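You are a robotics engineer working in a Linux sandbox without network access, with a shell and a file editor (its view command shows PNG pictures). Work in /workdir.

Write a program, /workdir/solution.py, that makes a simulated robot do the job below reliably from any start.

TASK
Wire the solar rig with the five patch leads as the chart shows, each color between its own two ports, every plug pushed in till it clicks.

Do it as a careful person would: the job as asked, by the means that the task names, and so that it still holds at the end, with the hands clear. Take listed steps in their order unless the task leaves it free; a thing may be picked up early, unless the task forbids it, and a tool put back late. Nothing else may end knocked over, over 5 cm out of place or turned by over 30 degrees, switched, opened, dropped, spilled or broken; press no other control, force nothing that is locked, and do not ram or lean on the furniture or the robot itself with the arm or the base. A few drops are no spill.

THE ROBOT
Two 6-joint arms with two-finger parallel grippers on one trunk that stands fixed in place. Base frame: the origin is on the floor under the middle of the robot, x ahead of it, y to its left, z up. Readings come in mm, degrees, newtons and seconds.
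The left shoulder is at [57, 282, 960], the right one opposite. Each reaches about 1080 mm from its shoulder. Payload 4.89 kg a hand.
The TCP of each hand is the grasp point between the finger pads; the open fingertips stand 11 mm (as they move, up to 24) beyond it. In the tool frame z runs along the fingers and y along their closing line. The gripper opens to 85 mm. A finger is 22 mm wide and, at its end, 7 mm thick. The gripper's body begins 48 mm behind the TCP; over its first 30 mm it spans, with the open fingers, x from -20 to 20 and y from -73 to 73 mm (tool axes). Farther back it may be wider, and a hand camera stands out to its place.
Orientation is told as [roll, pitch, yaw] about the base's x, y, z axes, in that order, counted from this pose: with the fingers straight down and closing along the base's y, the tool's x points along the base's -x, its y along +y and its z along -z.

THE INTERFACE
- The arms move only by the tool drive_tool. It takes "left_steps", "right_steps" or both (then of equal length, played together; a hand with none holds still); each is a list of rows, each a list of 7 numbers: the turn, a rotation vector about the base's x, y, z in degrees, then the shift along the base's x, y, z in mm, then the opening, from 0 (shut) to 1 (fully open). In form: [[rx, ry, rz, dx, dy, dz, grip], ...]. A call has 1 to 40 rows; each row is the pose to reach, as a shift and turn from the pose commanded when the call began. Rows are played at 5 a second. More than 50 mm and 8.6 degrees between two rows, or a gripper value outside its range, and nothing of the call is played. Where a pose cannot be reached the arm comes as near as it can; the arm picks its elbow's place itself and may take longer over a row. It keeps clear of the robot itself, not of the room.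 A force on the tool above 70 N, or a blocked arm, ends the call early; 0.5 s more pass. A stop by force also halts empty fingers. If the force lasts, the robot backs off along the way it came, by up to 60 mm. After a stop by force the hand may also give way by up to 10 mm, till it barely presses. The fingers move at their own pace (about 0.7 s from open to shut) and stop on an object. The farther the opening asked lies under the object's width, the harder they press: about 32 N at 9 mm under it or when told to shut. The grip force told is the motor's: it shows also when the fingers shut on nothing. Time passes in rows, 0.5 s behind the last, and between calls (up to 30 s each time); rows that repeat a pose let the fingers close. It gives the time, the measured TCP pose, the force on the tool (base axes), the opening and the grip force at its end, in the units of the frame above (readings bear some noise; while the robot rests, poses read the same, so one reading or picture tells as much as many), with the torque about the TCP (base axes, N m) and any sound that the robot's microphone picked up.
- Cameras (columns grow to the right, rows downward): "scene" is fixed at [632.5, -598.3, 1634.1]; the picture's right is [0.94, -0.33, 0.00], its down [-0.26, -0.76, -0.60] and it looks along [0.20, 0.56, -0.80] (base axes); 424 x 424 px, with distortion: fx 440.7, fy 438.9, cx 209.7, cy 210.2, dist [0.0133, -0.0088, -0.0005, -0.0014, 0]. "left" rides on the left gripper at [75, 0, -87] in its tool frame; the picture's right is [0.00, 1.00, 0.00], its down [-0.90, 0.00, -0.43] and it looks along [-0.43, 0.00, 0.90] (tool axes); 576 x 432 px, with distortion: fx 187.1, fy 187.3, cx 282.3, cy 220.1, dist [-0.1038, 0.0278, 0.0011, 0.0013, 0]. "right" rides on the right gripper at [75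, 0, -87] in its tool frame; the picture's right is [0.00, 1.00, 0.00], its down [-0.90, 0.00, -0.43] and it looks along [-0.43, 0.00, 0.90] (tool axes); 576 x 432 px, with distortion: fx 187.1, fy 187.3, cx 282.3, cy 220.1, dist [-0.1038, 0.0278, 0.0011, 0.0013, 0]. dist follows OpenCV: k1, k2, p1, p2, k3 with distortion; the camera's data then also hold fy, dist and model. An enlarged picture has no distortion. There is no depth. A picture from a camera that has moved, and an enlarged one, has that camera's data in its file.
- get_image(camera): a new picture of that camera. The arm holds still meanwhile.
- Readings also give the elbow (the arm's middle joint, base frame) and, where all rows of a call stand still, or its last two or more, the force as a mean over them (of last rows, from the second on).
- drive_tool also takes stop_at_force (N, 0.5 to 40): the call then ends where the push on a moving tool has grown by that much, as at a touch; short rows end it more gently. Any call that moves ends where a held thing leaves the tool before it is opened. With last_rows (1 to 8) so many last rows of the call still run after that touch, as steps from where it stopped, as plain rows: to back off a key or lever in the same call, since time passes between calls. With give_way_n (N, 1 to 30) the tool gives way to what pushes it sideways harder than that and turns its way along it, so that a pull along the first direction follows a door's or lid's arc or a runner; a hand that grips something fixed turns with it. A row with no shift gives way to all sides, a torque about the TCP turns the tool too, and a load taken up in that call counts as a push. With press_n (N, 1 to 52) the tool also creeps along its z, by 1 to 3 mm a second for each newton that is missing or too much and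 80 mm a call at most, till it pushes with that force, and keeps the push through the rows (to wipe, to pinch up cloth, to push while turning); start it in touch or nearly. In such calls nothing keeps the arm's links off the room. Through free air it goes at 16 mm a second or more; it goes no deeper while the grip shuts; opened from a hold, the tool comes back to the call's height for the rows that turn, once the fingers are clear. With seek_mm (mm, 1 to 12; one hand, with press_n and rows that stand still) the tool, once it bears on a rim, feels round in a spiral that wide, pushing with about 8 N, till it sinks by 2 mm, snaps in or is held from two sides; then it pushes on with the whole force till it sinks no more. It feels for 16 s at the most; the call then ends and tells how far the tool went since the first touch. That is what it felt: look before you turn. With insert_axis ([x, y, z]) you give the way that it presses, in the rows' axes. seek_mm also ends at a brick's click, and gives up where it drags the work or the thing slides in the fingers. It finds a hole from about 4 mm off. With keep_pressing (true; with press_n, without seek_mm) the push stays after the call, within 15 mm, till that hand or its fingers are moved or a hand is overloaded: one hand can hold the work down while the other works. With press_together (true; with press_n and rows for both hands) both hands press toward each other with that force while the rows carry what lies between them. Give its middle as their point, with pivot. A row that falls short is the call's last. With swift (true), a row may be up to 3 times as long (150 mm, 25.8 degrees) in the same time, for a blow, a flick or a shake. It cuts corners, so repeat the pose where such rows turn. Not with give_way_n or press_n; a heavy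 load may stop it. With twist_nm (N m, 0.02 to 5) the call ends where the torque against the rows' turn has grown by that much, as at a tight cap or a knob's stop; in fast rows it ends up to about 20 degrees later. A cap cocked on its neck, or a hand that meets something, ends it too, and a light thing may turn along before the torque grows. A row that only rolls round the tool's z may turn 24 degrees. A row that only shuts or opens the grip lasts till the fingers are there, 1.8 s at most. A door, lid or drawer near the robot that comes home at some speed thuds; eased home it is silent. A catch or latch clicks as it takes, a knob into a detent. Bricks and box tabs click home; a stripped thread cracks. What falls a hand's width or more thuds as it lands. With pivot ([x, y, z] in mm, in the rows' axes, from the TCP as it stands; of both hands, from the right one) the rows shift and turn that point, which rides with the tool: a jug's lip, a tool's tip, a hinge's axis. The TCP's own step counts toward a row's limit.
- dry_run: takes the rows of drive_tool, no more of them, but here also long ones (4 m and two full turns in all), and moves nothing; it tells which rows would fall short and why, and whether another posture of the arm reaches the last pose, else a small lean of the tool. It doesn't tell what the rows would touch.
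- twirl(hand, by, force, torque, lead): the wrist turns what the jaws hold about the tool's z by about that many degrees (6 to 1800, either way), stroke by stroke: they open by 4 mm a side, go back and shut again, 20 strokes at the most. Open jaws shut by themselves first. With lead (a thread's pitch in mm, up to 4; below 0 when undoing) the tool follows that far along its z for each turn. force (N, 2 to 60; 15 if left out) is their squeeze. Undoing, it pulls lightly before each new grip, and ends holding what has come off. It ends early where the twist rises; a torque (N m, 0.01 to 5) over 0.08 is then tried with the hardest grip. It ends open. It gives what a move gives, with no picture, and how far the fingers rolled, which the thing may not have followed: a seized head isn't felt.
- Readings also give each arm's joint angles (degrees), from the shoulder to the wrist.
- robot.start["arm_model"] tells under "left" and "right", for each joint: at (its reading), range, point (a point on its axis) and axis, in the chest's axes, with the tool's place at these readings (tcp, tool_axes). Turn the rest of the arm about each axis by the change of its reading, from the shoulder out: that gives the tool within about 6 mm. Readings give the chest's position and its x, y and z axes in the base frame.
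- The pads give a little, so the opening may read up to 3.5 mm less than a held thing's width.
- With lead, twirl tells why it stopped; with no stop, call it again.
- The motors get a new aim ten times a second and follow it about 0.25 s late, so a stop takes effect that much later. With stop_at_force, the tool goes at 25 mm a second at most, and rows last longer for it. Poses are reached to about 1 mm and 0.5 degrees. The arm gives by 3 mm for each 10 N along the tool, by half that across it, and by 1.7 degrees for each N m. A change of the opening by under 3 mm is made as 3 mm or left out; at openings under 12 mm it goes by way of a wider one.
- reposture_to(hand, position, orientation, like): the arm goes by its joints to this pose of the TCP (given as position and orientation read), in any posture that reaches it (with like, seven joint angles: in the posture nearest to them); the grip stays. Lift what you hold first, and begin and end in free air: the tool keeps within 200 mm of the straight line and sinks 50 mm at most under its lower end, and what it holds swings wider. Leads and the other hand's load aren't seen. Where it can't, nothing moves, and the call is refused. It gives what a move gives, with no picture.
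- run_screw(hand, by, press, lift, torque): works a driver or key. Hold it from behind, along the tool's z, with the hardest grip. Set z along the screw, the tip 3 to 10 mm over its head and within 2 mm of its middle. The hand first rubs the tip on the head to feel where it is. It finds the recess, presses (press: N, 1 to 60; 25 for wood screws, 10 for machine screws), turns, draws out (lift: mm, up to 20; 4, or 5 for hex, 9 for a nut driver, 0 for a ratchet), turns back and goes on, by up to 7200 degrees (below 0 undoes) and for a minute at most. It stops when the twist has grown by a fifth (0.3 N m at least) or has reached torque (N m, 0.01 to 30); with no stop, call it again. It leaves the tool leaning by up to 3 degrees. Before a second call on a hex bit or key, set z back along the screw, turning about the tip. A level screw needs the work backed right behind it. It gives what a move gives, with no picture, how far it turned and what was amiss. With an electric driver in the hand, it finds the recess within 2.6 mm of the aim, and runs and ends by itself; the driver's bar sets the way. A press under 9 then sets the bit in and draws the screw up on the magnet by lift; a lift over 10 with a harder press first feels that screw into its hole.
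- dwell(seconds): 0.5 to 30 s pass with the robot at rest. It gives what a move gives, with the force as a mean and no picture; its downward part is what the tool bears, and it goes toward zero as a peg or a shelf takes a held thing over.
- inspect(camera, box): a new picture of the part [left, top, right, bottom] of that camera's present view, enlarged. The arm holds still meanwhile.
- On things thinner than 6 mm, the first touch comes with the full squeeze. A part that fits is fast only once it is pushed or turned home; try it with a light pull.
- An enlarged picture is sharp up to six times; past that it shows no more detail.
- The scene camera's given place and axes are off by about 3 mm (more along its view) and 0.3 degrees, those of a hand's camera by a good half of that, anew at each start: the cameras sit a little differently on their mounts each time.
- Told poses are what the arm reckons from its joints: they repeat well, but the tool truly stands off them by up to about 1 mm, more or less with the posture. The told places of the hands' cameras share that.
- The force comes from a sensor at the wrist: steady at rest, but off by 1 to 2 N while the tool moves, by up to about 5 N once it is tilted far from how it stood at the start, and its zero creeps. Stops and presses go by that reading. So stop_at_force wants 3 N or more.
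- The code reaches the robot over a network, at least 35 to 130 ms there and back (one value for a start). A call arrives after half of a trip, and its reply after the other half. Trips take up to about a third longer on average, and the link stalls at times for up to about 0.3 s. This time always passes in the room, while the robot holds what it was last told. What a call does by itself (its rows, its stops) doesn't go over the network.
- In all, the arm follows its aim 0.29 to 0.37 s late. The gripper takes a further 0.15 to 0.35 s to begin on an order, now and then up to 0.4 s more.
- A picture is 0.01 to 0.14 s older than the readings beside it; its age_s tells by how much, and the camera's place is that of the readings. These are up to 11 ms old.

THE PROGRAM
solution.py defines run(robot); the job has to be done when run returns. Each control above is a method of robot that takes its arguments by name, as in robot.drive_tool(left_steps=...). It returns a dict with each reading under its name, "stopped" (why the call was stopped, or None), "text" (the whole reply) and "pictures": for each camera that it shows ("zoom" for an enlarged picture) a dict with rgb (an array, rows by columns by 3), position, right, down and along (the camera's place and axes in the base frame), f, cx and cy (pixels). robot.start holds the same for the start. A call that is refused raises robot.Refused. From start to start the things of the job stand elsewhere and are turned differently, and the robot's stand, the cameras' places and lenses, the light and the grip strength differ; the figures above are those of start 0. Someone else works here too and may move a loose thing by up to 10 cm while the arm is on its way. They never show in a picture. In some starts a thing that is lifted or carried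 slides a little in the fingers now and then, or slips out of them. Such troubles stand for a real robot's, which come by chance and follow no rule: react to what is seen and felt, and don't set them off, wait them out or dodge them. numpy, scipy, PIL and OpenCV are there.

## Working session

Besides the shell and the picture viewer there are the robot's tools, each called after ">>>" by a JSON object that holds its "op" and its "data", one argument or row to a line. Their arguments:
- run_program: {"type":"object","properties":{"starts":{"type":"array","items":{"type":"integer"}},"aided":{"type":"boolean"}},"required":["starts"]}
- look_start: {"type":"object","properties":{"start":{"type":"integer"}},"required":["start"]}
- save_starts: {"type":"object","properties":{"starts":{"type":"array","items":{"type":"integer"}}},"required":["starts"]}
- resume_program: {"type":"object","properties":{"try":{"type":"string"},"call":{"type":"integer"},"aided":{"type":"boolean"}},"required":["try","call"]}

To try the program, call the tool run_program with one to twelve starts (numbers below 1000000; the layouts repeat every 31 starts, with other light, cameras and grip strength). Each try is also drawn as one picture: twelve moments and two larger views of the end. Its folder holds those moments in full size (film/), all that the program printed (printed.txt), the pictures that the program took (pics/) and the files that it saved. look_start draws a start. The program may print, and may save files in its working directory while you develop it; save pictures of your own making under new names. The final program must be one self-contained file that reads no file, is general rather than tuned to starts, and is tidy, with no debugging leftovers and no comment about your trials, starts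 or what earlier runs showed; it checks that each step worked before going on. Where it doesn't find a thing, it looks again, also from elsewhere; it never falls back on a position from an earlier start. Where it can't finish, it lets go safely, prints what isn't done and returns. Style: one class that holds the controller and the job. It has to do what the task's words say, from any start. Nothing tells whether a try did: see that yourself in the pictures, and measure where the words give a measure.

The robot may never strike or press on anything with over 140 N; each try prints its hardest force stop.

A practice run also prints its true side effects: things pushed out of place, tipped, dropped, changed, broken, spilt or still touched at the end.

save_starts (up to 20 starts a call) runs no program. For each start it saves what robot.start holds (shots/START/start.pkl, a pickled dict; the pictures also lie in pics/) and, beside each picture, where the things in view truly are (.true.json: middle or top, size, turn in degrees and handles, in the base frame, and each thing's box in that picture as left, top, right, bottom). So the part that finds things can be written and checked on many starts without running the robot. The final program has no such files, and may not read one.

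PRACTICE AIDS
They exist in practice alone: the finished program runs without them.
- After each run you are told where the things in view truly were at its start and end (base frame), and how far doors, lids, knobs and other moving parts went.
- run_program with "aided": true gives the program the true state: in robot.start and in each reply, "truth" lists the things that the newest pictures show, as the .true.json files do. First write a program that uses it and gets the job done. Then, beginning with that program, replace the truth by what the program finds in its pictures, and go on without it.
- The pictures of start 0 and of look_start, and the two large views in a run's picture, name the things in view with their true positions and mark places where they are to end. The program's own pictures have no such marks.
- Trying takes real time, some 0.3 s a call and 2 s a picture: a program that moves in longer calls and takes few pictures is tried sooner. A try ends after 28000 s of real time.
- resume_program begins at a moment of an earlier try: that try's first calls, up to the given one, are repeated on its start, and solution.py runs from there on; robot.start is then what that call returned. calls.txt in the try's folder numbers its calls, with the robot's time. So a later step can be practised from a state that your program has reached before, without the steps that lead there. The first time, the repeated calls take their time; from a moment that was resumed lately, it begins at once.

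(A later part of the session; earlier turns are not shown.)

>>> {"op": "run_program", "data": {
  "starts": [313102,361247,409395,457544,505688,553826,601981,650121,698270,746388,794552,842683]
}}

```text
start 313102: the program ran to its end; ended at 490 s after 337 calls; force stops 0; side effects: none; picture: runs/042_start313102/film.png
truly, at the start (base frame, mm): yellow patch lead middle [576.0, 317.0, 743.0]; yellow patch plug middle [689.0, 366.0, 746.0], turned -95.0 degrees; yellow patch plug middle [679.0, 252.0, 746.0], turned -95.0 degrees; red patch lead middle [615.0, 236.0, 744.0]; red patch plug middle [710.0, 314.0, 746.0], turned -78.0 degrees; red patch plug middle [733.0, 202.0, 746.0], turned -78.0 degrees; purple patch lead middle [609.0, 68.0, 743.0]; purple patch plug middle [704.0, 145.0, 746.0], turned -79.0 degrees; purple patch plug middle [726.0, 33.0, 746.0], turned -79.0 degrees; blue patch lead middle [611.0, -129.0, 743.0]; blue patch plug middle [679.0, -25.0, 746.0], turned -61.0 degrees; blue patch plug middle [735.0, -125.0, 746.0], turned -61.0 degrees; green patch lead middle [702.0, -267.0, 743.0]; green patch plug middle [801.0, -195.0, 745.0], turned -82.0 degrees; green patch plug middle [817.0, -308.0, 745.0], turned -82.0 degrees; black jack insert middle [616.0, 586.0, 758.0], turned -78.0 degrees
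truly, at the end (base frame, mm): yellow patch lead middle [653.0, 337.0, 758.0]; yellow patch plug middle [730.0, 454.0, 776.0], turned -78.0 degrees; yellow patch plug middle [770.0, 258.0, 776.0], turned -78.0 degrees; red patch lead middle [663.0, 259.0, 758.0]; red patch plug middle [751.0, 351.0, 776.0], turned -78.0 degrees; red patch plug middle [780.0, 209.0, 776.0], turned -78.0 degrees; purple patch lead middle [696.0, 91.0, 759.0]; purple patch plug middle [790.0, 160.0, 776.0], turned -78.0 degrees; purple patch plug middle [810.0, 62.0, 776.0], turned -78.0 degrees; blue patch lead middle [732.0, -77.0, 758.0]; blue patch plug middle [822.0, 13.0, 776.0], turned -79.0 degrees; blue patch plug middle [851.0, -129.0, 776.0], turned -79.0 degrees; green patch lead middle [753.0, -154.0, 760.0]; green patch plug middle [830.0, -36.0, 776.0], turned -78.0 degrees; green patch plug middle [870.0, -232.0, 776.0], turned -79.0 degrees; brass panel nut middle [499.0, 590.0, 765.0], turned -78.0 degrees
All ten plugs are in.

start 361247: the program ran to its end; ended at 478 s after 331 calls; force stops 0; side effects: none; picture: runs/042_start361247/film.png
truly, at the start (base frame, mm): yellow patch lead middle [607.0, 286.0, 743.0]; yellow patch plug middle [688.0, 378.0, 746.0], turned -69.0 degrees; yellow patch plug middle [729.0, 272.0, 746.0], turned -69.0 degrees; red patch lead middle [637.0, 158.0, 743.0]; red patch plug middle [750.0, 206.0, 746.0], turned -95.0 degrees; red patch plug middle [741.0, 92.0, 746.0], turned -95.0 degrees; purple patch lead middle [683.0, -26.0, 743.0]; purple patch plug middle [777.0, 51.0, 746.0], turned -78.0 degrees; purple patch plug middle [800.0, -60.0, 746.0], turned -78.0 degrees; blue patch lead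 middle [715.0, -183.0, 743.0]; blue patch plug middle [811.0, -105.0, 746.0], turned -78.0 degrees; blue patch plug middle [834.0, -217.0, 746.0], turned -78.0 degrees; green patch lead middle [713.0, -289.0, 744.0]; green patch plug middle [791.0, -194.0, 745.0], turned -67.0 degrees; green patch plug middle [835.0, -299.0, 745.0], turned -67.0 degrees; black jack insert middle [652.0, 480.0, 758.0], turned -78.0 degrees
truly, at the end (base frame, mm): yellow patch lead middle [688.0, 231.0, 760.0]; yellow patch plug middle [765.0, 348.0, 776.0], turned -78.0 degrees; yellow patch plug middle [805.0, 152.0, 776.0], turned -79.0 degrees; red patch lead middle [699.0, 151.0, 758.0]; red patch plug middle [786.0, 245.0, 776.0], turned -78.0 degrees; red patch plug middle [815.0, 103.0, 776.0], turned -78.0 degrees; purple patch lead middle [731.0, -15.0, 759.0]; purple patch plug middle [825.0, 54.0, 776.0], turned -78.0 degrees; purple patch plug middle [846.0, -44.0, 776.0], turned -79.0 degrees; blue patch lead middle [767.0, -183.0, 758.0]; blue patch plug middle [857.0, -92.0, 776.0], turned -78.0 degrees; blue patch plug middle [887.0, -235.0, 776.0], turned -78.0 degrees; green patch lead middle [788.0, -260.0, 760.0]; green patch plug middle [865.0, -142.0, 776.0], turned -78.0 degrees; green patch plug middle [906.0, -338.0, 776.0], turned -79.0 degrees; brass panel nut middle [522.0, 543.0, 765.0], turned -78.0 degrees
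All ten plugs are in.

start 409395: the program ran to its end; ended at 501 s after 346 calls; force stops 0; side effects: none; picture: runs/042_start409395/film.png
truly, at the start (base frame, mm): yellow patch lead middle [572.0, 309.0, 743.0]; yellow patch plug middle [681.0, 364.0, 746.0], turned -91.0 degrees; yellow patch plug middle [680.0, 250.0, 746.0], turned -91.0 degrees; red patch lead middle [624.0, 148.0, 743.0]; red patch plug middle [734.0, 201.0, 746.0], turned -92.0 degrees; red patch plug middle [731.0, 88.0, 746.0], turned -92.0 degrees; purple patch lead middle [683.0, -50.0, 743.0]; purple patch plug middle [769.0, 37.0, 746.0], turned -73.0 degrees; purple patch plug middle [803.0, -72.0, 746.0], turned -73.0 degrees; blue patch lead middle [667.0, -216.0, 743.0]; blue patch plug middle [744.0, -119.0, 746.0], turned -66.0 degrees; blue patch plug middle [791.0, -223.0, 746.0], turned -66.0 degrees; green patch lead middle [670.0, -403.0, 742.0]; green patch plug middle [731.0, -297.0, 745.0], turned -58.0 degrees; green patch plug middle [792.0, -393.0, 745.0], turned -58.0 degrees; brass panel nut middle [534.0, 484.0, 765.0], turned -78.0 degrees
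truly, at the end (base frame, mm): yellow patch lead middle [688.0, 231.0, 760.0]; yellow patch plug middle [765.0, 348.0, 776.0], turned -78.0 degrees; yellow patch plug middle [805.0, 152.0, 776.0], turned -79.0 degrees; red patch lead middle [699.0, 151.0, 758.0]; red patch plug middle [786.0, 245.0, 776.0], turned -78.0 degrees; red patch plug middle [815.0, 103.0, 776.0], turned -78.0 degrees; purple patch lead middle [731.0, -15.0, 759.0]; purple patch plug middle [825.0, 54.0, 776.0], turned -78.0 degrees; purple patch plug middle [845.0, -44.0, 776.0], turned -79.0 degrees; blue patch lead middle [767.0, -183.0, 758.0]; blue patch plug middle [857.0, -92.0, 776.0], turned -78.0 degrees; blue patch plug middle [886.0, -235.0, 776.0], turned -78.0 degrees; green patch lead middle [788.0, -260.0, 760.0]; green patch plug middle [865.0, -142.0, 776.0], turned -78.0 degrees; green patch plug middle [906.0, -338.0, 776.0], turned -79.0 degrees; brass panel nut middle [522.0, 543.0, 765.0], turned -78.0 degrees
All ten plugs are in.

start 457544: the program ran to its end; ended at 587 s after 387 calls; force stops 0; side effects: none; picture: runs/042_start457544/film.png
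truly, at the start (base frame, mm): yellow patch lead middle [675.0, 430.0, 743.0]; yellow patch plug middle [792.0, 467.0, 746.0], turned -101.0 degrees; yellow patch plug middle [770.0, 355.0, 746.0], turned -101.0 degrees; red patch lead middle [674.0, 187.0, 743.0]; red patch plug middle [780.0, 248.0, 746.0], turned -88.0 degrees; red patch plug middle [784.0, 134.0, 746.0], turned -88.0 degrees; purple patch lead middle [718.0, 9.0, 743.0]; purple patch plug middle [812.0, 87.0, 746.0], turned -78.0 degrees; purple patch plug middle [835.0, -25.0, 746.0], turned -78.0 degrees; blue patch lead middle [722.0, -170.0, 743.0]; blue patch plug middle [810.0, -82.0, 746.0], turned -72.0 degrees; blue patch plug middle [844.0, -191.0, 746.0], turned -72.0 degrees; green patch lead middle [771.0, -340.0, 743.0]; green patch plug middle [854.0, -251.0, 745.0], turned -71.0 degrees; green patch plug middle [892.0, -358.0, 745.0], turned -71.0 degrees; black jack insert middle [687.0, 515.0, 758.0], turned -78.0 degrees
truly, at the end (base frame, mm): yellow patch lead middle [724.0, 264.0, 760.0]; yellow patch plug middle [801.0, 383.0, 776.0], turned -78.0 degrees; yellow patch plug middle [841.0, 187.0, 776.0], turned -79.0 degrees; red patch lead middle [734.0, 189.0, 757.0]; red patch plug middle [822.0, 280.0, 776.0], turned -78.0 degrees; red patch plug middle [851.0, 138.0, 776.0], turned -78.0 degrees; purple patch lead middle [766.0, 20.0, 759.0]; purple patch plug middle [861.0, 89.0, 776.0], turned -78.0 degrees; purple patch plug middle [881.0, -9.0, 776.0], turned -79.0 degrees; blue patch lead middle [803.0, -148.0, 758.0]; blue patch plug middle [893.0, -57.0, 776.0], turned -78.0 degrees; blue patch plug middle [922.0, -199.0, 776.0], turned -78.0 degrees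; green patch lead middle [824.0, -225.0, 760.0]; green patch plug middle [901.0, -107.0, 776.0], turned -78.0 degrees; green patch plug middle [941.0, -302.0, 776.0], turned -79.0 degrees; brass panel nut middle [558.0, 578.0, 765.0], turned -78.0 degrees
Setback: there is no room for the fingers at the yellow plug
Setback: there is no room for the fingers at the yellow plug
All ten plugs are in.

start 505688: the program ran to its end; ended at 682 s after 433 calls; force stops 0; side effects: none; picture: runs/042_start505688/film.png
truly, at the start (base frame, mm): yellow patch lead middle [641.0, 168.0, 743.0]; yellow patch plug middle [690.0, 278.0, 746.0], turned -53.0 degrees; yellow patch plug middle [768.0, 184.0, 746.0], turned -61.0 degrees; red patch lead middle [595.0, 139.0, 744.0]; red patch plug middle [719.0, 203.0, 746.0], turned -84.0 degrees; red patch plug middle [683.0, 57.0, 746.0], turned -97.0 degrees; purple patch lead middle [659.0, -15.0, 743.0]; purple patch plug middle [757.0, 59.0, 746.0], turned -79.0 degrees; purple patch plug middle [775.0, -54.0, 746.0], turned -81.0 degrees; blue patch lead middle [705.0, -179.0, 744.0]; blue patch plug middle [811.0, -105.0, 746.0], turned -78.0 degrees; blue patch plug middle [816.0, -221.0, 746.0], turned -80.0 degrees; green patch lead middle [743.0, -279.0, 743.0]; green patch plug middle [865.0, -272.0, 745.0], turned -114.0 degrees; green patch plug middle [818.0, -375.0, 745.0], turned -115.0 degrees; brass panel nut middle [534.0, 484.0, 765.0], turned -78.0 degrees
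truly, at the end (base frame, mm): yellow patch lead middle [689.0, 229.0, 758.0]; yellow patch plug middle [765.0, 348.0, 776.0], turned -78.0 degrees; yellow patch plug middle [805.0, 152.0, 776.0], turned -78.0 degrees; red patch lead middle [698.0, 154.0, 758.0]; red patch plug middle [786.0, 245.0, 776.0], turned -78.0 degrees; red patch plug middle [815.0, 103.0, 776.0], turned -78.0 degrees; purple patch lead middle [731.0, -18.0, 759.0]; purple patch plug middle [825.0, 54.0, 776.0], turned -78.0 degrees; purple patch plug middle [846.0, -44.0, 776.0], turned -78.0 degrees; blue patch lead middle [768.0, -183.0, 756.0]; blue patch plug middle [857.0, -93.0, 776.0], turned -78.0 degrees; blue patch plug middle [886.0, -234.0, 776.0], turned -80.0 degrees; green patch lead middle [788.0, -254.0, 760.0]; green patch plug middle [865.0, -142.0, 776.0], turned -78.0 degrees; green patch plug middle [906.0, -338.0, 776.0], turned -79.0 degrees; brass panel nut middle [522.0, 543.0, 765.0], turned -78.0 degrees
Setback: there is no room for the fingers at the green plug
Setback: there is no room for the fingers at the green plug
Setback: another cord lies between the fingers with the green plug
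Setback: another cord lies between the fingers with the green plug
All ten plugs are in.

start 553826: the program ran to its end; ended at 562 s after 383 calls; force stops 0; side effects: none; picture: runs/042_start553826/film.png
truly, at the start (base frame, mm): yellow patch lead middle [595.0, 151.0, 743.0]; yellow patch plug middle [656.0, 257.0, 746.0], turned -57.0 degrees; yellow patch plug middle [717.0, 161.0, 746.0], turned -57.0 degrees; red patch lead middle [629.0, 4.0, 744.0]; red patch plug middle [719.0, 84.0, 746.0], turned -75.0 degrees; red patch plug middle [748.0, -26.0, 746.0], turned -78.0 degrees; purple patch lead middle [678.0, -91.0, 744.0]; purple patch plug middle [724.0, 23.0, 746.0], turned -51.0 degrees; purple patch plug middle [792.0, -62.0, 746.0], turned -46.0 degrees; blue patch lead middle [714.0, -184.0, 744.0]; blue patch plug middle [809.0, -105.0, 747.0], turned -78.0 degrees; blue patch plug middle [834.0, -217.0, 746.0], turned -78.0 degrees; green patch lead middle [684.0, -271.0, 744.0]; green patch plug middle [761.0, -175.0, 745.0], turned -66.0 degrees; green patch plug middle [804.0, -281.0, 745.0], turned -66.0 degrees; black jack insert middle [652.0, 480.0, 758.0], turned -78.0 degrees
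truly, at the end (base frame, mm): yellow patch lead middle [689.0, 230.0, 758.0]; yellow patch plug middle [765.0, 348.0, 776.0], turned -78.0 degrees; yellow patch plug middle [805.0, 152.0, 776.0], turned -78.0 degrees; red patch lead middle [698.0, 153.0, 758.0]; red patch plug middle [786.0, 245.0, 776.0], turned -78.0 degrees; red patch plug middle [815.0, 103.0, 776.0], turned -79.0 degrees; purple patch lead middle [731.0, -19.0, 758.0]; purple patch plug middle [825.0, 54.0, 776.0], turned -78.0 degrees; purple patch plug middle [846.0, -44.0, 776.0], turned -79.0 degrees; blue patch lead middle [767.0, -180.0, 756.0]; blue patch plug middle [857.0, -92.0, 775.0], turned -79.0 degrees; blue patch plug middle [887.0, -235.0, 776.0], turned -79.0 degrees; green patch lead middle [788.0, -261.0, 759.0]; green patch plug middle [865.0, -142.0, 776.0], turned -78.0 degrees; green patch plug middle [906.0, -338.0, 776.0], turned -79.0 degrees; brass panel nut middle [522.0, 543.0, 765.0], turned -78.0 degrees
Setback: there is no room for the fingers at the purple plug
Setback: there is no room for the fingers at the purple plug
All ten plugs are in.

start 601981: the program ran to its end; ended at 560 s after 380 calls; force stops 0; side effects: none; picture: runs/042_start601981/film.png
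truly, at the start (base frame, mm): yellow patch lead middle [577.0, 319.0, 743.0]; yellow patch plug middle [696.0, 346.0, 746.0], turned -105.0 degrees; yellow patch plug middle [667.0, 236.0, 746.0], turned -105.0 degrees; red patch lead middle [630.0, 162.0, 743.0]; red patch plug middle [738.0, 219.0, 746.0], turned -90.0 degrees; red patch plug middle [738.0, 105.0, 746.0], turned -90.0 degrees; purple patch lead middle [655.0, 1.0, 743.0]; purple patch plug middle [767.0, 50.0, 746.0], turned -94.0 degrees; purple patch plug middle [759.0, -64.0, 746.0], turned -94.0 degrees; blue patch lead middle [638.0, -232.0, 743.0]; blue patch plug middle [702.0, -122.0, 746.0], turned -55.0 degrees; blue patch plug middle [755.0, -219.0, 747.0], turned -53.0 degrees; green patch lead middle [686.0, -335.0, 744.0]; green patch plug middle [805.0, -304.0, 745.0], turned -102.0 degrees; green patch plug middle [779.0, -414.0, 745.0], turned -104.0 degrees; brass panel nut middle [534.0, 484.0, 765.0], turned -78.0 degrees
truly, at the end (base frame, mm): yellow patch lead middle [688.0, 231.0, 760.0]; yellow patch plug middle [765.0, 348.0, 776.0], turned -78.0 degrees; yellow patch plug middle [805.0, 152.0, 776.0], turned -79.0 degrees; red patch lead middle [699.0, 151.0, 757.0]; red patch plug middle [786.0, 245.0, 776.0], turned -78.0 degrees; red patch plug middle [815.0, 103.0, 776.0], turned -78.0 degrees; purple patch lead middle [731.0, -16.0, 759.0]; purple patch plug middle [825.0, 54.0, 776.0], turned -78.0 degrees; purple patch plug middle [846.0, -44.0, 776.0], turned -78.0 degrees; blue patch lead middle [768.0, -186.0, 756.0]; blue patch plug middle [857.0, -93.0, 776.0], turned -78.0 degrees; blue patch plug middle [886.0, -235.0, 775.0], turned -79.0 degrees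; green patch lead middle [788.0, -257.0, 760.0]; green patch plug middle [865.0, -142.0, 776.0], turned -78.0 degrees; green patch plug middle [906.0, -338.0, 776.0], turned -79.0 degrees; brass panel nut middle [522.0, 543.0, 765.0], turned -78.0 degrees
Setback: the green plug is not where it was seen
Setback: the green plug is not where it was seen
All ten plugs are in.

start 650121: the program ran to its end; ended at 567 s after 377 calls; force stops 0; side effects: none; picture: runs/042_start650121/film.png
truly, at the start (base frame, mm): yellow patch lead middle [639.0, 440.0, 743.0]; yellow patch plug middle [751.0, 490.0, 746.0], turned -94.0 degrees; yellow patch plug middle [743.0, 376.0, 746.0], turned -94.0 degrees; red patch lead middle [636.0, 273.0, 743.0]; red patch plug middle [756.0, 300.0, 746.0], turned -105.0 degrees; red patch plug middle [726.0, 190.0, 746.0], turned -105.0 degrees; purple patch lead middle [634.0, 28.0, 743.0]; purple patch plug middle [726.0, 107.0, 746.0], turned -77.0 degrees; purple patch plug middle [752.0, -4.0, 746.0], turned -77.0 degrees; blue patch lead middle [715.0, -112.0, 743.0]; blue patch plug middle [811.0, -34.0, 746.0], turned -78.0 degrees; blue patch plug middle [834.0, -146.0, 746.0], turned -78.0 degrees; green patch lead middle [753.0, -299.0, 743.0]; green patch plug middle [844.0, -217.0, 745.0], turned -76.0 degrees; green patch plug middle [872.0, -328.0, 745.0], turned -76.0 degrees; brass panel nut middle [534.0, 555.0, 765.0], turned -78.0 degrees
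truly, at the end (base frame, mm): yellow patch lead middle [688.0, 300.0, 760.0]; yellow patch plug middle [765.0, 419.0, 776.0], turned -78.0 degrees; yellow patch plug middle [805.0, 223.0, 776.0], turned -79.0 degrees; red patch lead middle [698.0, 225.0, 757.0]; red patch plug middle [786.0, 316.0, 776.0], turned -78.0 degrees; red patch plug middle [815.0, 174.0, 776.0], turned -79.0 degrees; purple patch lead middle [731.0, 56.0, 758.0]; purple patch plug middle [826.0, 125.0, 776.0], turned -78.0 degrees; purple patch plug middle [846.0, 27.0, 776.0], turned -78.0 degrees; blue patch lead middle [767.0, -113.0, 758.0]; blue patch plug middle [857.0, -22.0, 776.0], turned -78.0 degrees; blue patch plug middle [886.0, -164.0, 776.0], turned -78.0 degrees; green patch lead middle [788.0, -189.0, 760.0]; green patch plug middle [865.0, -71.0, 776.0], turned -78.0 degrees; green patch plug middle [906.0, -267.0, 776.0], turned -79.0 degrees; brass panel nut middle [534.0, 555.0, 765.0], turned -78.0 degrees
Setback: there is no room for the fingers at the yellow plug
Setback: there is no room for the fingers at the yellow plug
All ten plugs are in.

start 698270: the program ran to its end; ended at 519 s after 349 calls; force stops 0; side effects: none; picture: runs/042_start698270/film.png
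truly, at the start (base frame, mm): yellow patch lead middle [593.0, 337.0, 743.0]; yellow patch plug middle [640.0, 450.0, 746.0], turned -50.0 degrees; yellow patch plug middle [713.0, 362.0, 746.0], turned -51.0 degrees; red patch lead middle [614.0, 237.0, 744.0]; red patch plug middle [708.0, 315.0, 747.0], turned -79.0 degrees; red patch plug middle [733.0, 202.0, 746.0], turned -78.0 degrees; purple patch lead middle [646.0, 84.0, 745.0]; purple patch plug middle [742.0, 157.0, 747.0], turned -80.0 degrees; purple patch plug middle [764.0, 46.0, 746.0], turned -80.0 degrees; blue patch lead middle [648.0, 88.0, 744.0]; blue patch plug middle [774.0, 99.0, 746.0], turned -111.0 degrees; blue patch plug middle [724.0, -9.0, 747.0], turned -113.0 degrees; green patch lead middle [688.0, -278.0, 743.0]; green patch plug middle [770.0, -188.0, 745.0], turned -70.0 degrees; green patch plug middle [809.0, -295.0, 745.0], turned -70.0 degrees; brass panel nut middle [499.0, 590.0, 765.0], turned -78.0 degrees
truly, at the end (base frame, mm): yellow patch lead middle [653.0, 336.0, 759.0]; yellow patch plug middle [730.0, 454.0, 776.0], turned -78.0 degrees; yellow patch plug middle [770.0, 258.0, 776.0], turned -79.0 degrees; red patch lead middle [663.0, 258.0, 758.0]; red patch plug middle [751.0, 351.0, 776.0], turned -78.0 degrees; red patch plug middle [780.0, 209.0, 776.0], turned -78.0 degrees; purple patch lead middle [696.0, 91.0, 759.0]; purple patch plug middle [790.0, 160.0, 776.0], turned -78.0 degrees; purple patch plug middle [810.0, 62.0, 776.0], turned -78.0 degrees; blue patch lead middle [732.0, -80.0, 758.0]; blue patch plug middle [822.0, 13.0, 776.0], turned -78.0 degrees; blue patch plug middle [851.0, -128.0, 776.0], turned -79.0 degrees; green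 patch lead middle [753.0, -153.0, 758.0]; green patch plug middle [830.0, -36.0, 776.0], turned -78.0 degrees; green patch plug middle [870.0, -232.0, 776.0], turned -79.0 degrees; brass panel nut middle [499.0, 590.0, 765.0], turned -78.0 degrees
All ten plugs are in.

start 746388: the program ran to its end; ended at 509 s after 348 calls; force stops 0; side effects: none; picture: runs/042_start746388/film.png
truly, at the start (base frame, mm): yellow patch lead middle [655.0, 363.0, 743.0]; yellow patch plug middle [757.0, 431.0, 746.0], turned -84.0 degrees; yellow patch plug middle [768.0, 317.0, 746.0], turned -84.0 degrees; red patch lead middle [663.0, 158.0, 743.0]; red patch plug middle [757.0, 235.0, 746.0], turned -78.0 degrees; red patch plug middle [780.0, 124.0, 746.0], turned -78.0 degrees; purple patch lead middle [718.0, 9.0, 743.0]; purple patch plug middle [812.0, 87.0, 746.0], turned -78.0 degrees; purple patch plug middle [835.0, -25.0, 746.0], turned -78.0 degrees; blue patch lead middle [750.0, -148.0, 743.0]; blue patch plug middle [846.0, -70.0, 746.0], turned -78.0 degrees; blue patch plug middle [869.0, -181.0, 746.0], turned -78.0 degrees; green patch lead middle [736.0, -228.0, 744.0]; green patch plug middle [827.0, -147.0, 745.0], turned -76.0 degrees; green patch plug middle [854.0, -257.0, 745.0], turned -76.0 degrees; brass panel nut middle [570.0, 520.0, 765.0], turned -78.0 degrees
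truly, at the end (base frame, mm): yellow patch lead middle [723.0, 266.0, 760.0]; yellow patch plug middle [801.0, 383.0, 776.0], turned -78.0 degrees; yellow patch plug middle [841.0, 187.0, 776.0], turned -78.0 degrees; red patch lead middle [734.0, 187.0, 758.0]; red patch plug middle [822.0, 280.0, 776.0], turned -78.0 degrees; red patch plug middle [851.0, 138.0, 776.0], turned -79.0 degrees; purple patch lead middle [766.0, 20.0, 759.0]; purple patch plug middle [861.0, 89.0, 776.0], turned -78.0 degrees; purple patch plug middle [881.0, -9.0, 776.0], turned -79.0 degrees; blue patch lead middle [803.0, -148.0, 758.0]; blue patch plug middle [893.0, -57.0, 776.0], turned -78.0 degrees; blue patch plug middle [922.0, -199.0, 776.0], turned -78.0 degrees; green patch lead middle [824.0, -225.0, 760.0]; green patch plug middle [901.0, -107.0, 776.0], turned -78.0 degrees; green patch plug middle [941.0, -303.0, 776.0], turned -78.0 degrees; brass panel nut middle [558.0, 578.0, 765.0], turned -78.0 degrees
All ten plugs are in.

start 794552: the program ran to its end; ended at 523 s after 340 calls; force stops 0; side effects: none; picture: runs/042_start794552/film.png
truly, at the start (base frame, mm): yellow patch lead middle [617.0, 389.0, 743.0]; yellow patch plug middle [736.0, 417.0, 746.0], turned -104.0 degrees; yellow patch plug middle [708.0, 307.0, 746.0], turned -104.0 degrees; red patch lead middle [640.0, 148.0, 743.0]; red patch plug middle [722.0, 239.0, 746.0], turned -70.0 degrees; red patch plug middle [761.0, 132.0, 746.0], turned -70.0 degrees; purple patch lead middle [674.0, 40.0, 748.0]; purple patch plug middle [704.0, 158.0, 746.0], turned -44.0 degrees; purple patch plug middle [785.0, 78.0, 746.0], turned -44.0 degrees; blue patch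 lead middle [631.0, 9.0, 743.0]; blue patch plug middle [754.0, 23.0, 746.0], turned -111.0 degrees; blue patch plug middle [714.0, -84.0, 746.0], turned -111.0 degrees; green patch lead middle [632.0, -161.0, 741.0]; green patch plug middle [754.0, -149.0, 745.0], turned -112.0 degrees; green patch plug middle [711.0, -254.0, 745.0], turned -112.0 degrees; brass panel nut middle [534.0, 626.0, 765.0], turned -78.0 degrees
truly, at the end (base frame, mm): yellow patch lead middle [689.0, 372.0, 758.0]; yellow patch plug middle [765.0, 489.0, 776.0], turned -78.0 degrees; yellow patch plug middle [805.0, 293.0, 776.0], turned -78.0 degrees; red patch lead middle [701.0, 286.0, 758.0]; red patch plug middle [786.0, 386.0, 776.0], turned -78.0 degrees; red patch plug middle [816.0, 244.0, 776.0], turned -78.0 degrees; purple patch lead middle [735.0, 152.0, 767.0]; purple patch plug middle [825.0, 196.0, 776.0], turned -79.0 degrees; purple patch plug middle [846.0, 98.0, 776.0], turned -79.0 degrees; blue patch lead middle [767.0, -43.0, 758.0]; blue patch plug middle [857.0, 49.0, 776.0], turned -78.0 degrees; blue patch plug middle [886.0, -93.0, 776.0], turned -79.0 degrees; green patch lead middle [789.0, -117.0, 758.0]; green patch plug middle [865.0, 0.0, 776.0], turned -78.0 degrees; green patch plug middle [906.0, -196.0, 776.0], turned -79.0 degrees; brass panel nut middle [534.0, 626.0, 765.0], turned -78.0 degrees
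All ten plugs are in.

start 842683: the program ran to its end; ended at 516 s after 342 calls; force stops 0; side effects: none; picture: runs/042_start842683/film.png
truly, at the start (base frame, mm): yellow patch lead middle [584.0, 254.0, 744.0]; yellow patch plug middle [696.0, 303.0, 746.0], turned -94.0 degrees; yellow patch plug middle [688.0, 189.0, 746.0], turned -94.0 degrees; red patch lead middle [643.0, 178.0, 743.0]; red patch plug middle [749.0, 241.0, 746.0], turned -87.0 degrees; red patch plug middle [754.0, 127.0, 746.0], turned -87.0 degrees; purple patch lead middle [728.0, 1.0, 743.0]; purple patch plug middle [828.0, 72.0, 746.0], turned -83.0 degrees; purple patch plug middle [842.0, -41.0, 746.0], turned -83.0 degrees; blue patch lead middle [678.0, -116.0, 743.0]; blue patch plug middle [726.0, -2.0, 747.0], turned -50.0 degrees; blue patch plug middle [800.0, -89.0, 746.0], turned -50.0 degrees; green patch lead middle [694.0, -321.0, 742.0]; green patch plug middle [790.0, -245.0, 745.0], turned -79.0 degrees; green patch plug middle [811.0, -357.0, 745.0], turned -79.0 degrees; brass panel nut middle [570.0, 520.0, 765.0], turned -78.0 degrees
truly, at the end (base frame, mm): yellow patch lead middle [723.0, 266.0, 760.0]; yellow patch plug middle [801.0, 383.0, 776.0], turned -78.0 degrees; yellow patch plug middle [841.0, 187.0, 776.0], turned -79.0 degrees; red patch lead middle [734.0, 187.0, 757.0]; red patch plug middle [822.0, 280.0, 776.0], turned -78.0 degrees; red patch plug middle [851.0, 138.0, 776.0], turned -78.0 degrees; purple patch lead middle [766.0, 19.0, 758.0]; purple patch plug middle [861.0, 89.0, 776.0], turned -78.0 degrees; purple patch plug middle [881.0, -9.0, 776.0], turned -79.0 degrees; blue patch lead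 middle [803.0, -151.0, 758.0]; blue patch plug middle [893.0, -57.0, 776.0], turned -78.0 degrees; blue patch plug middle [922.0, -199.0, 776.0], turned -78.0 degrees; green patch lead middle [824.0, -224.0, 758.0]; green patch plug middle [901.0, -106.0, 776.0], turned -78.0 degrees; green patch plug middle [941.0, -302.0, 776.0], turned -79.0 degrees; brass panel nut middle [558.0, 578.0, 765.0], turned -78.0 degrees
All ten plugs are in.
```

```bash
cd /workdir && python3 - <<'EOF'
import cv2,glob,numpy as np
rows=[]
for d in sorted(glob.glob('runs/042_*')):
    f=sorted(glob.glob(d+'/pics/*.png'))[-10:]
    ims=[]
    for x in f:
        i=cv2.imread(x); h,w=i.shape[:2]
        ims.append(cv2.resize(i[int(h*.25):int(h*.9),int(w*.2):int(w*.8)],(128,104),interpolation=cv2.INTER_AREA))
    rows.append(np.hstack(ims))
cv2.imwrite('v/final_ends.png',np.vstack(rows))
EOF
cmp solution.py runs/042_start842683/solution.py && echo same
```

```text
same
```

View /workdir/v/final_ends.png

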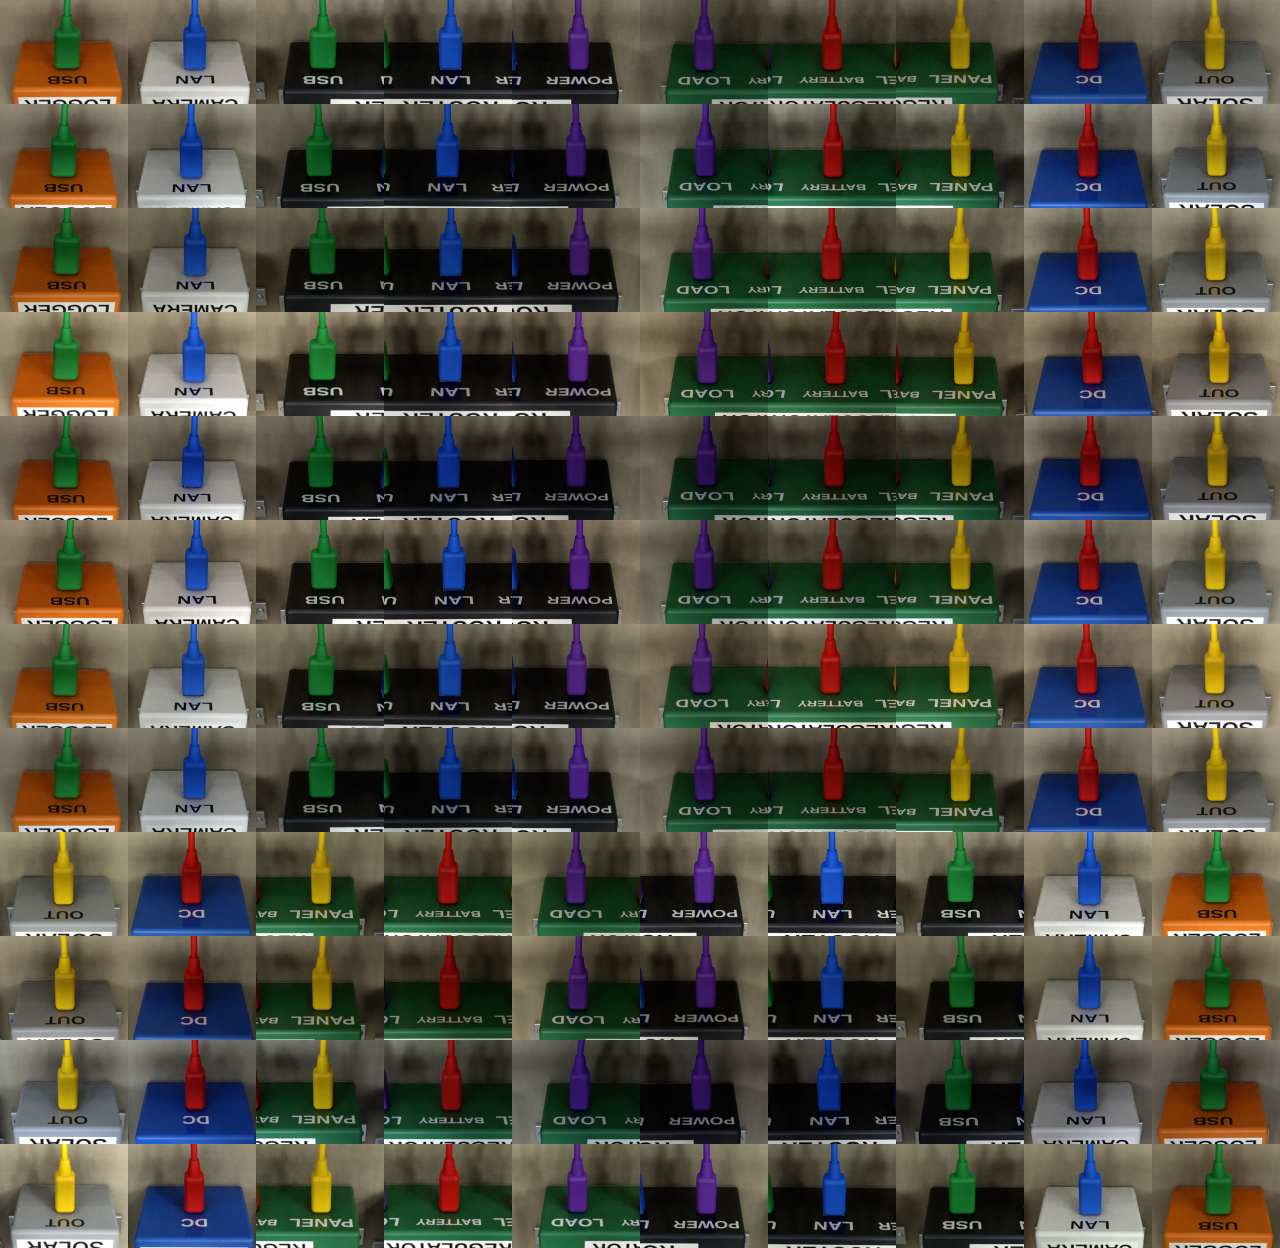

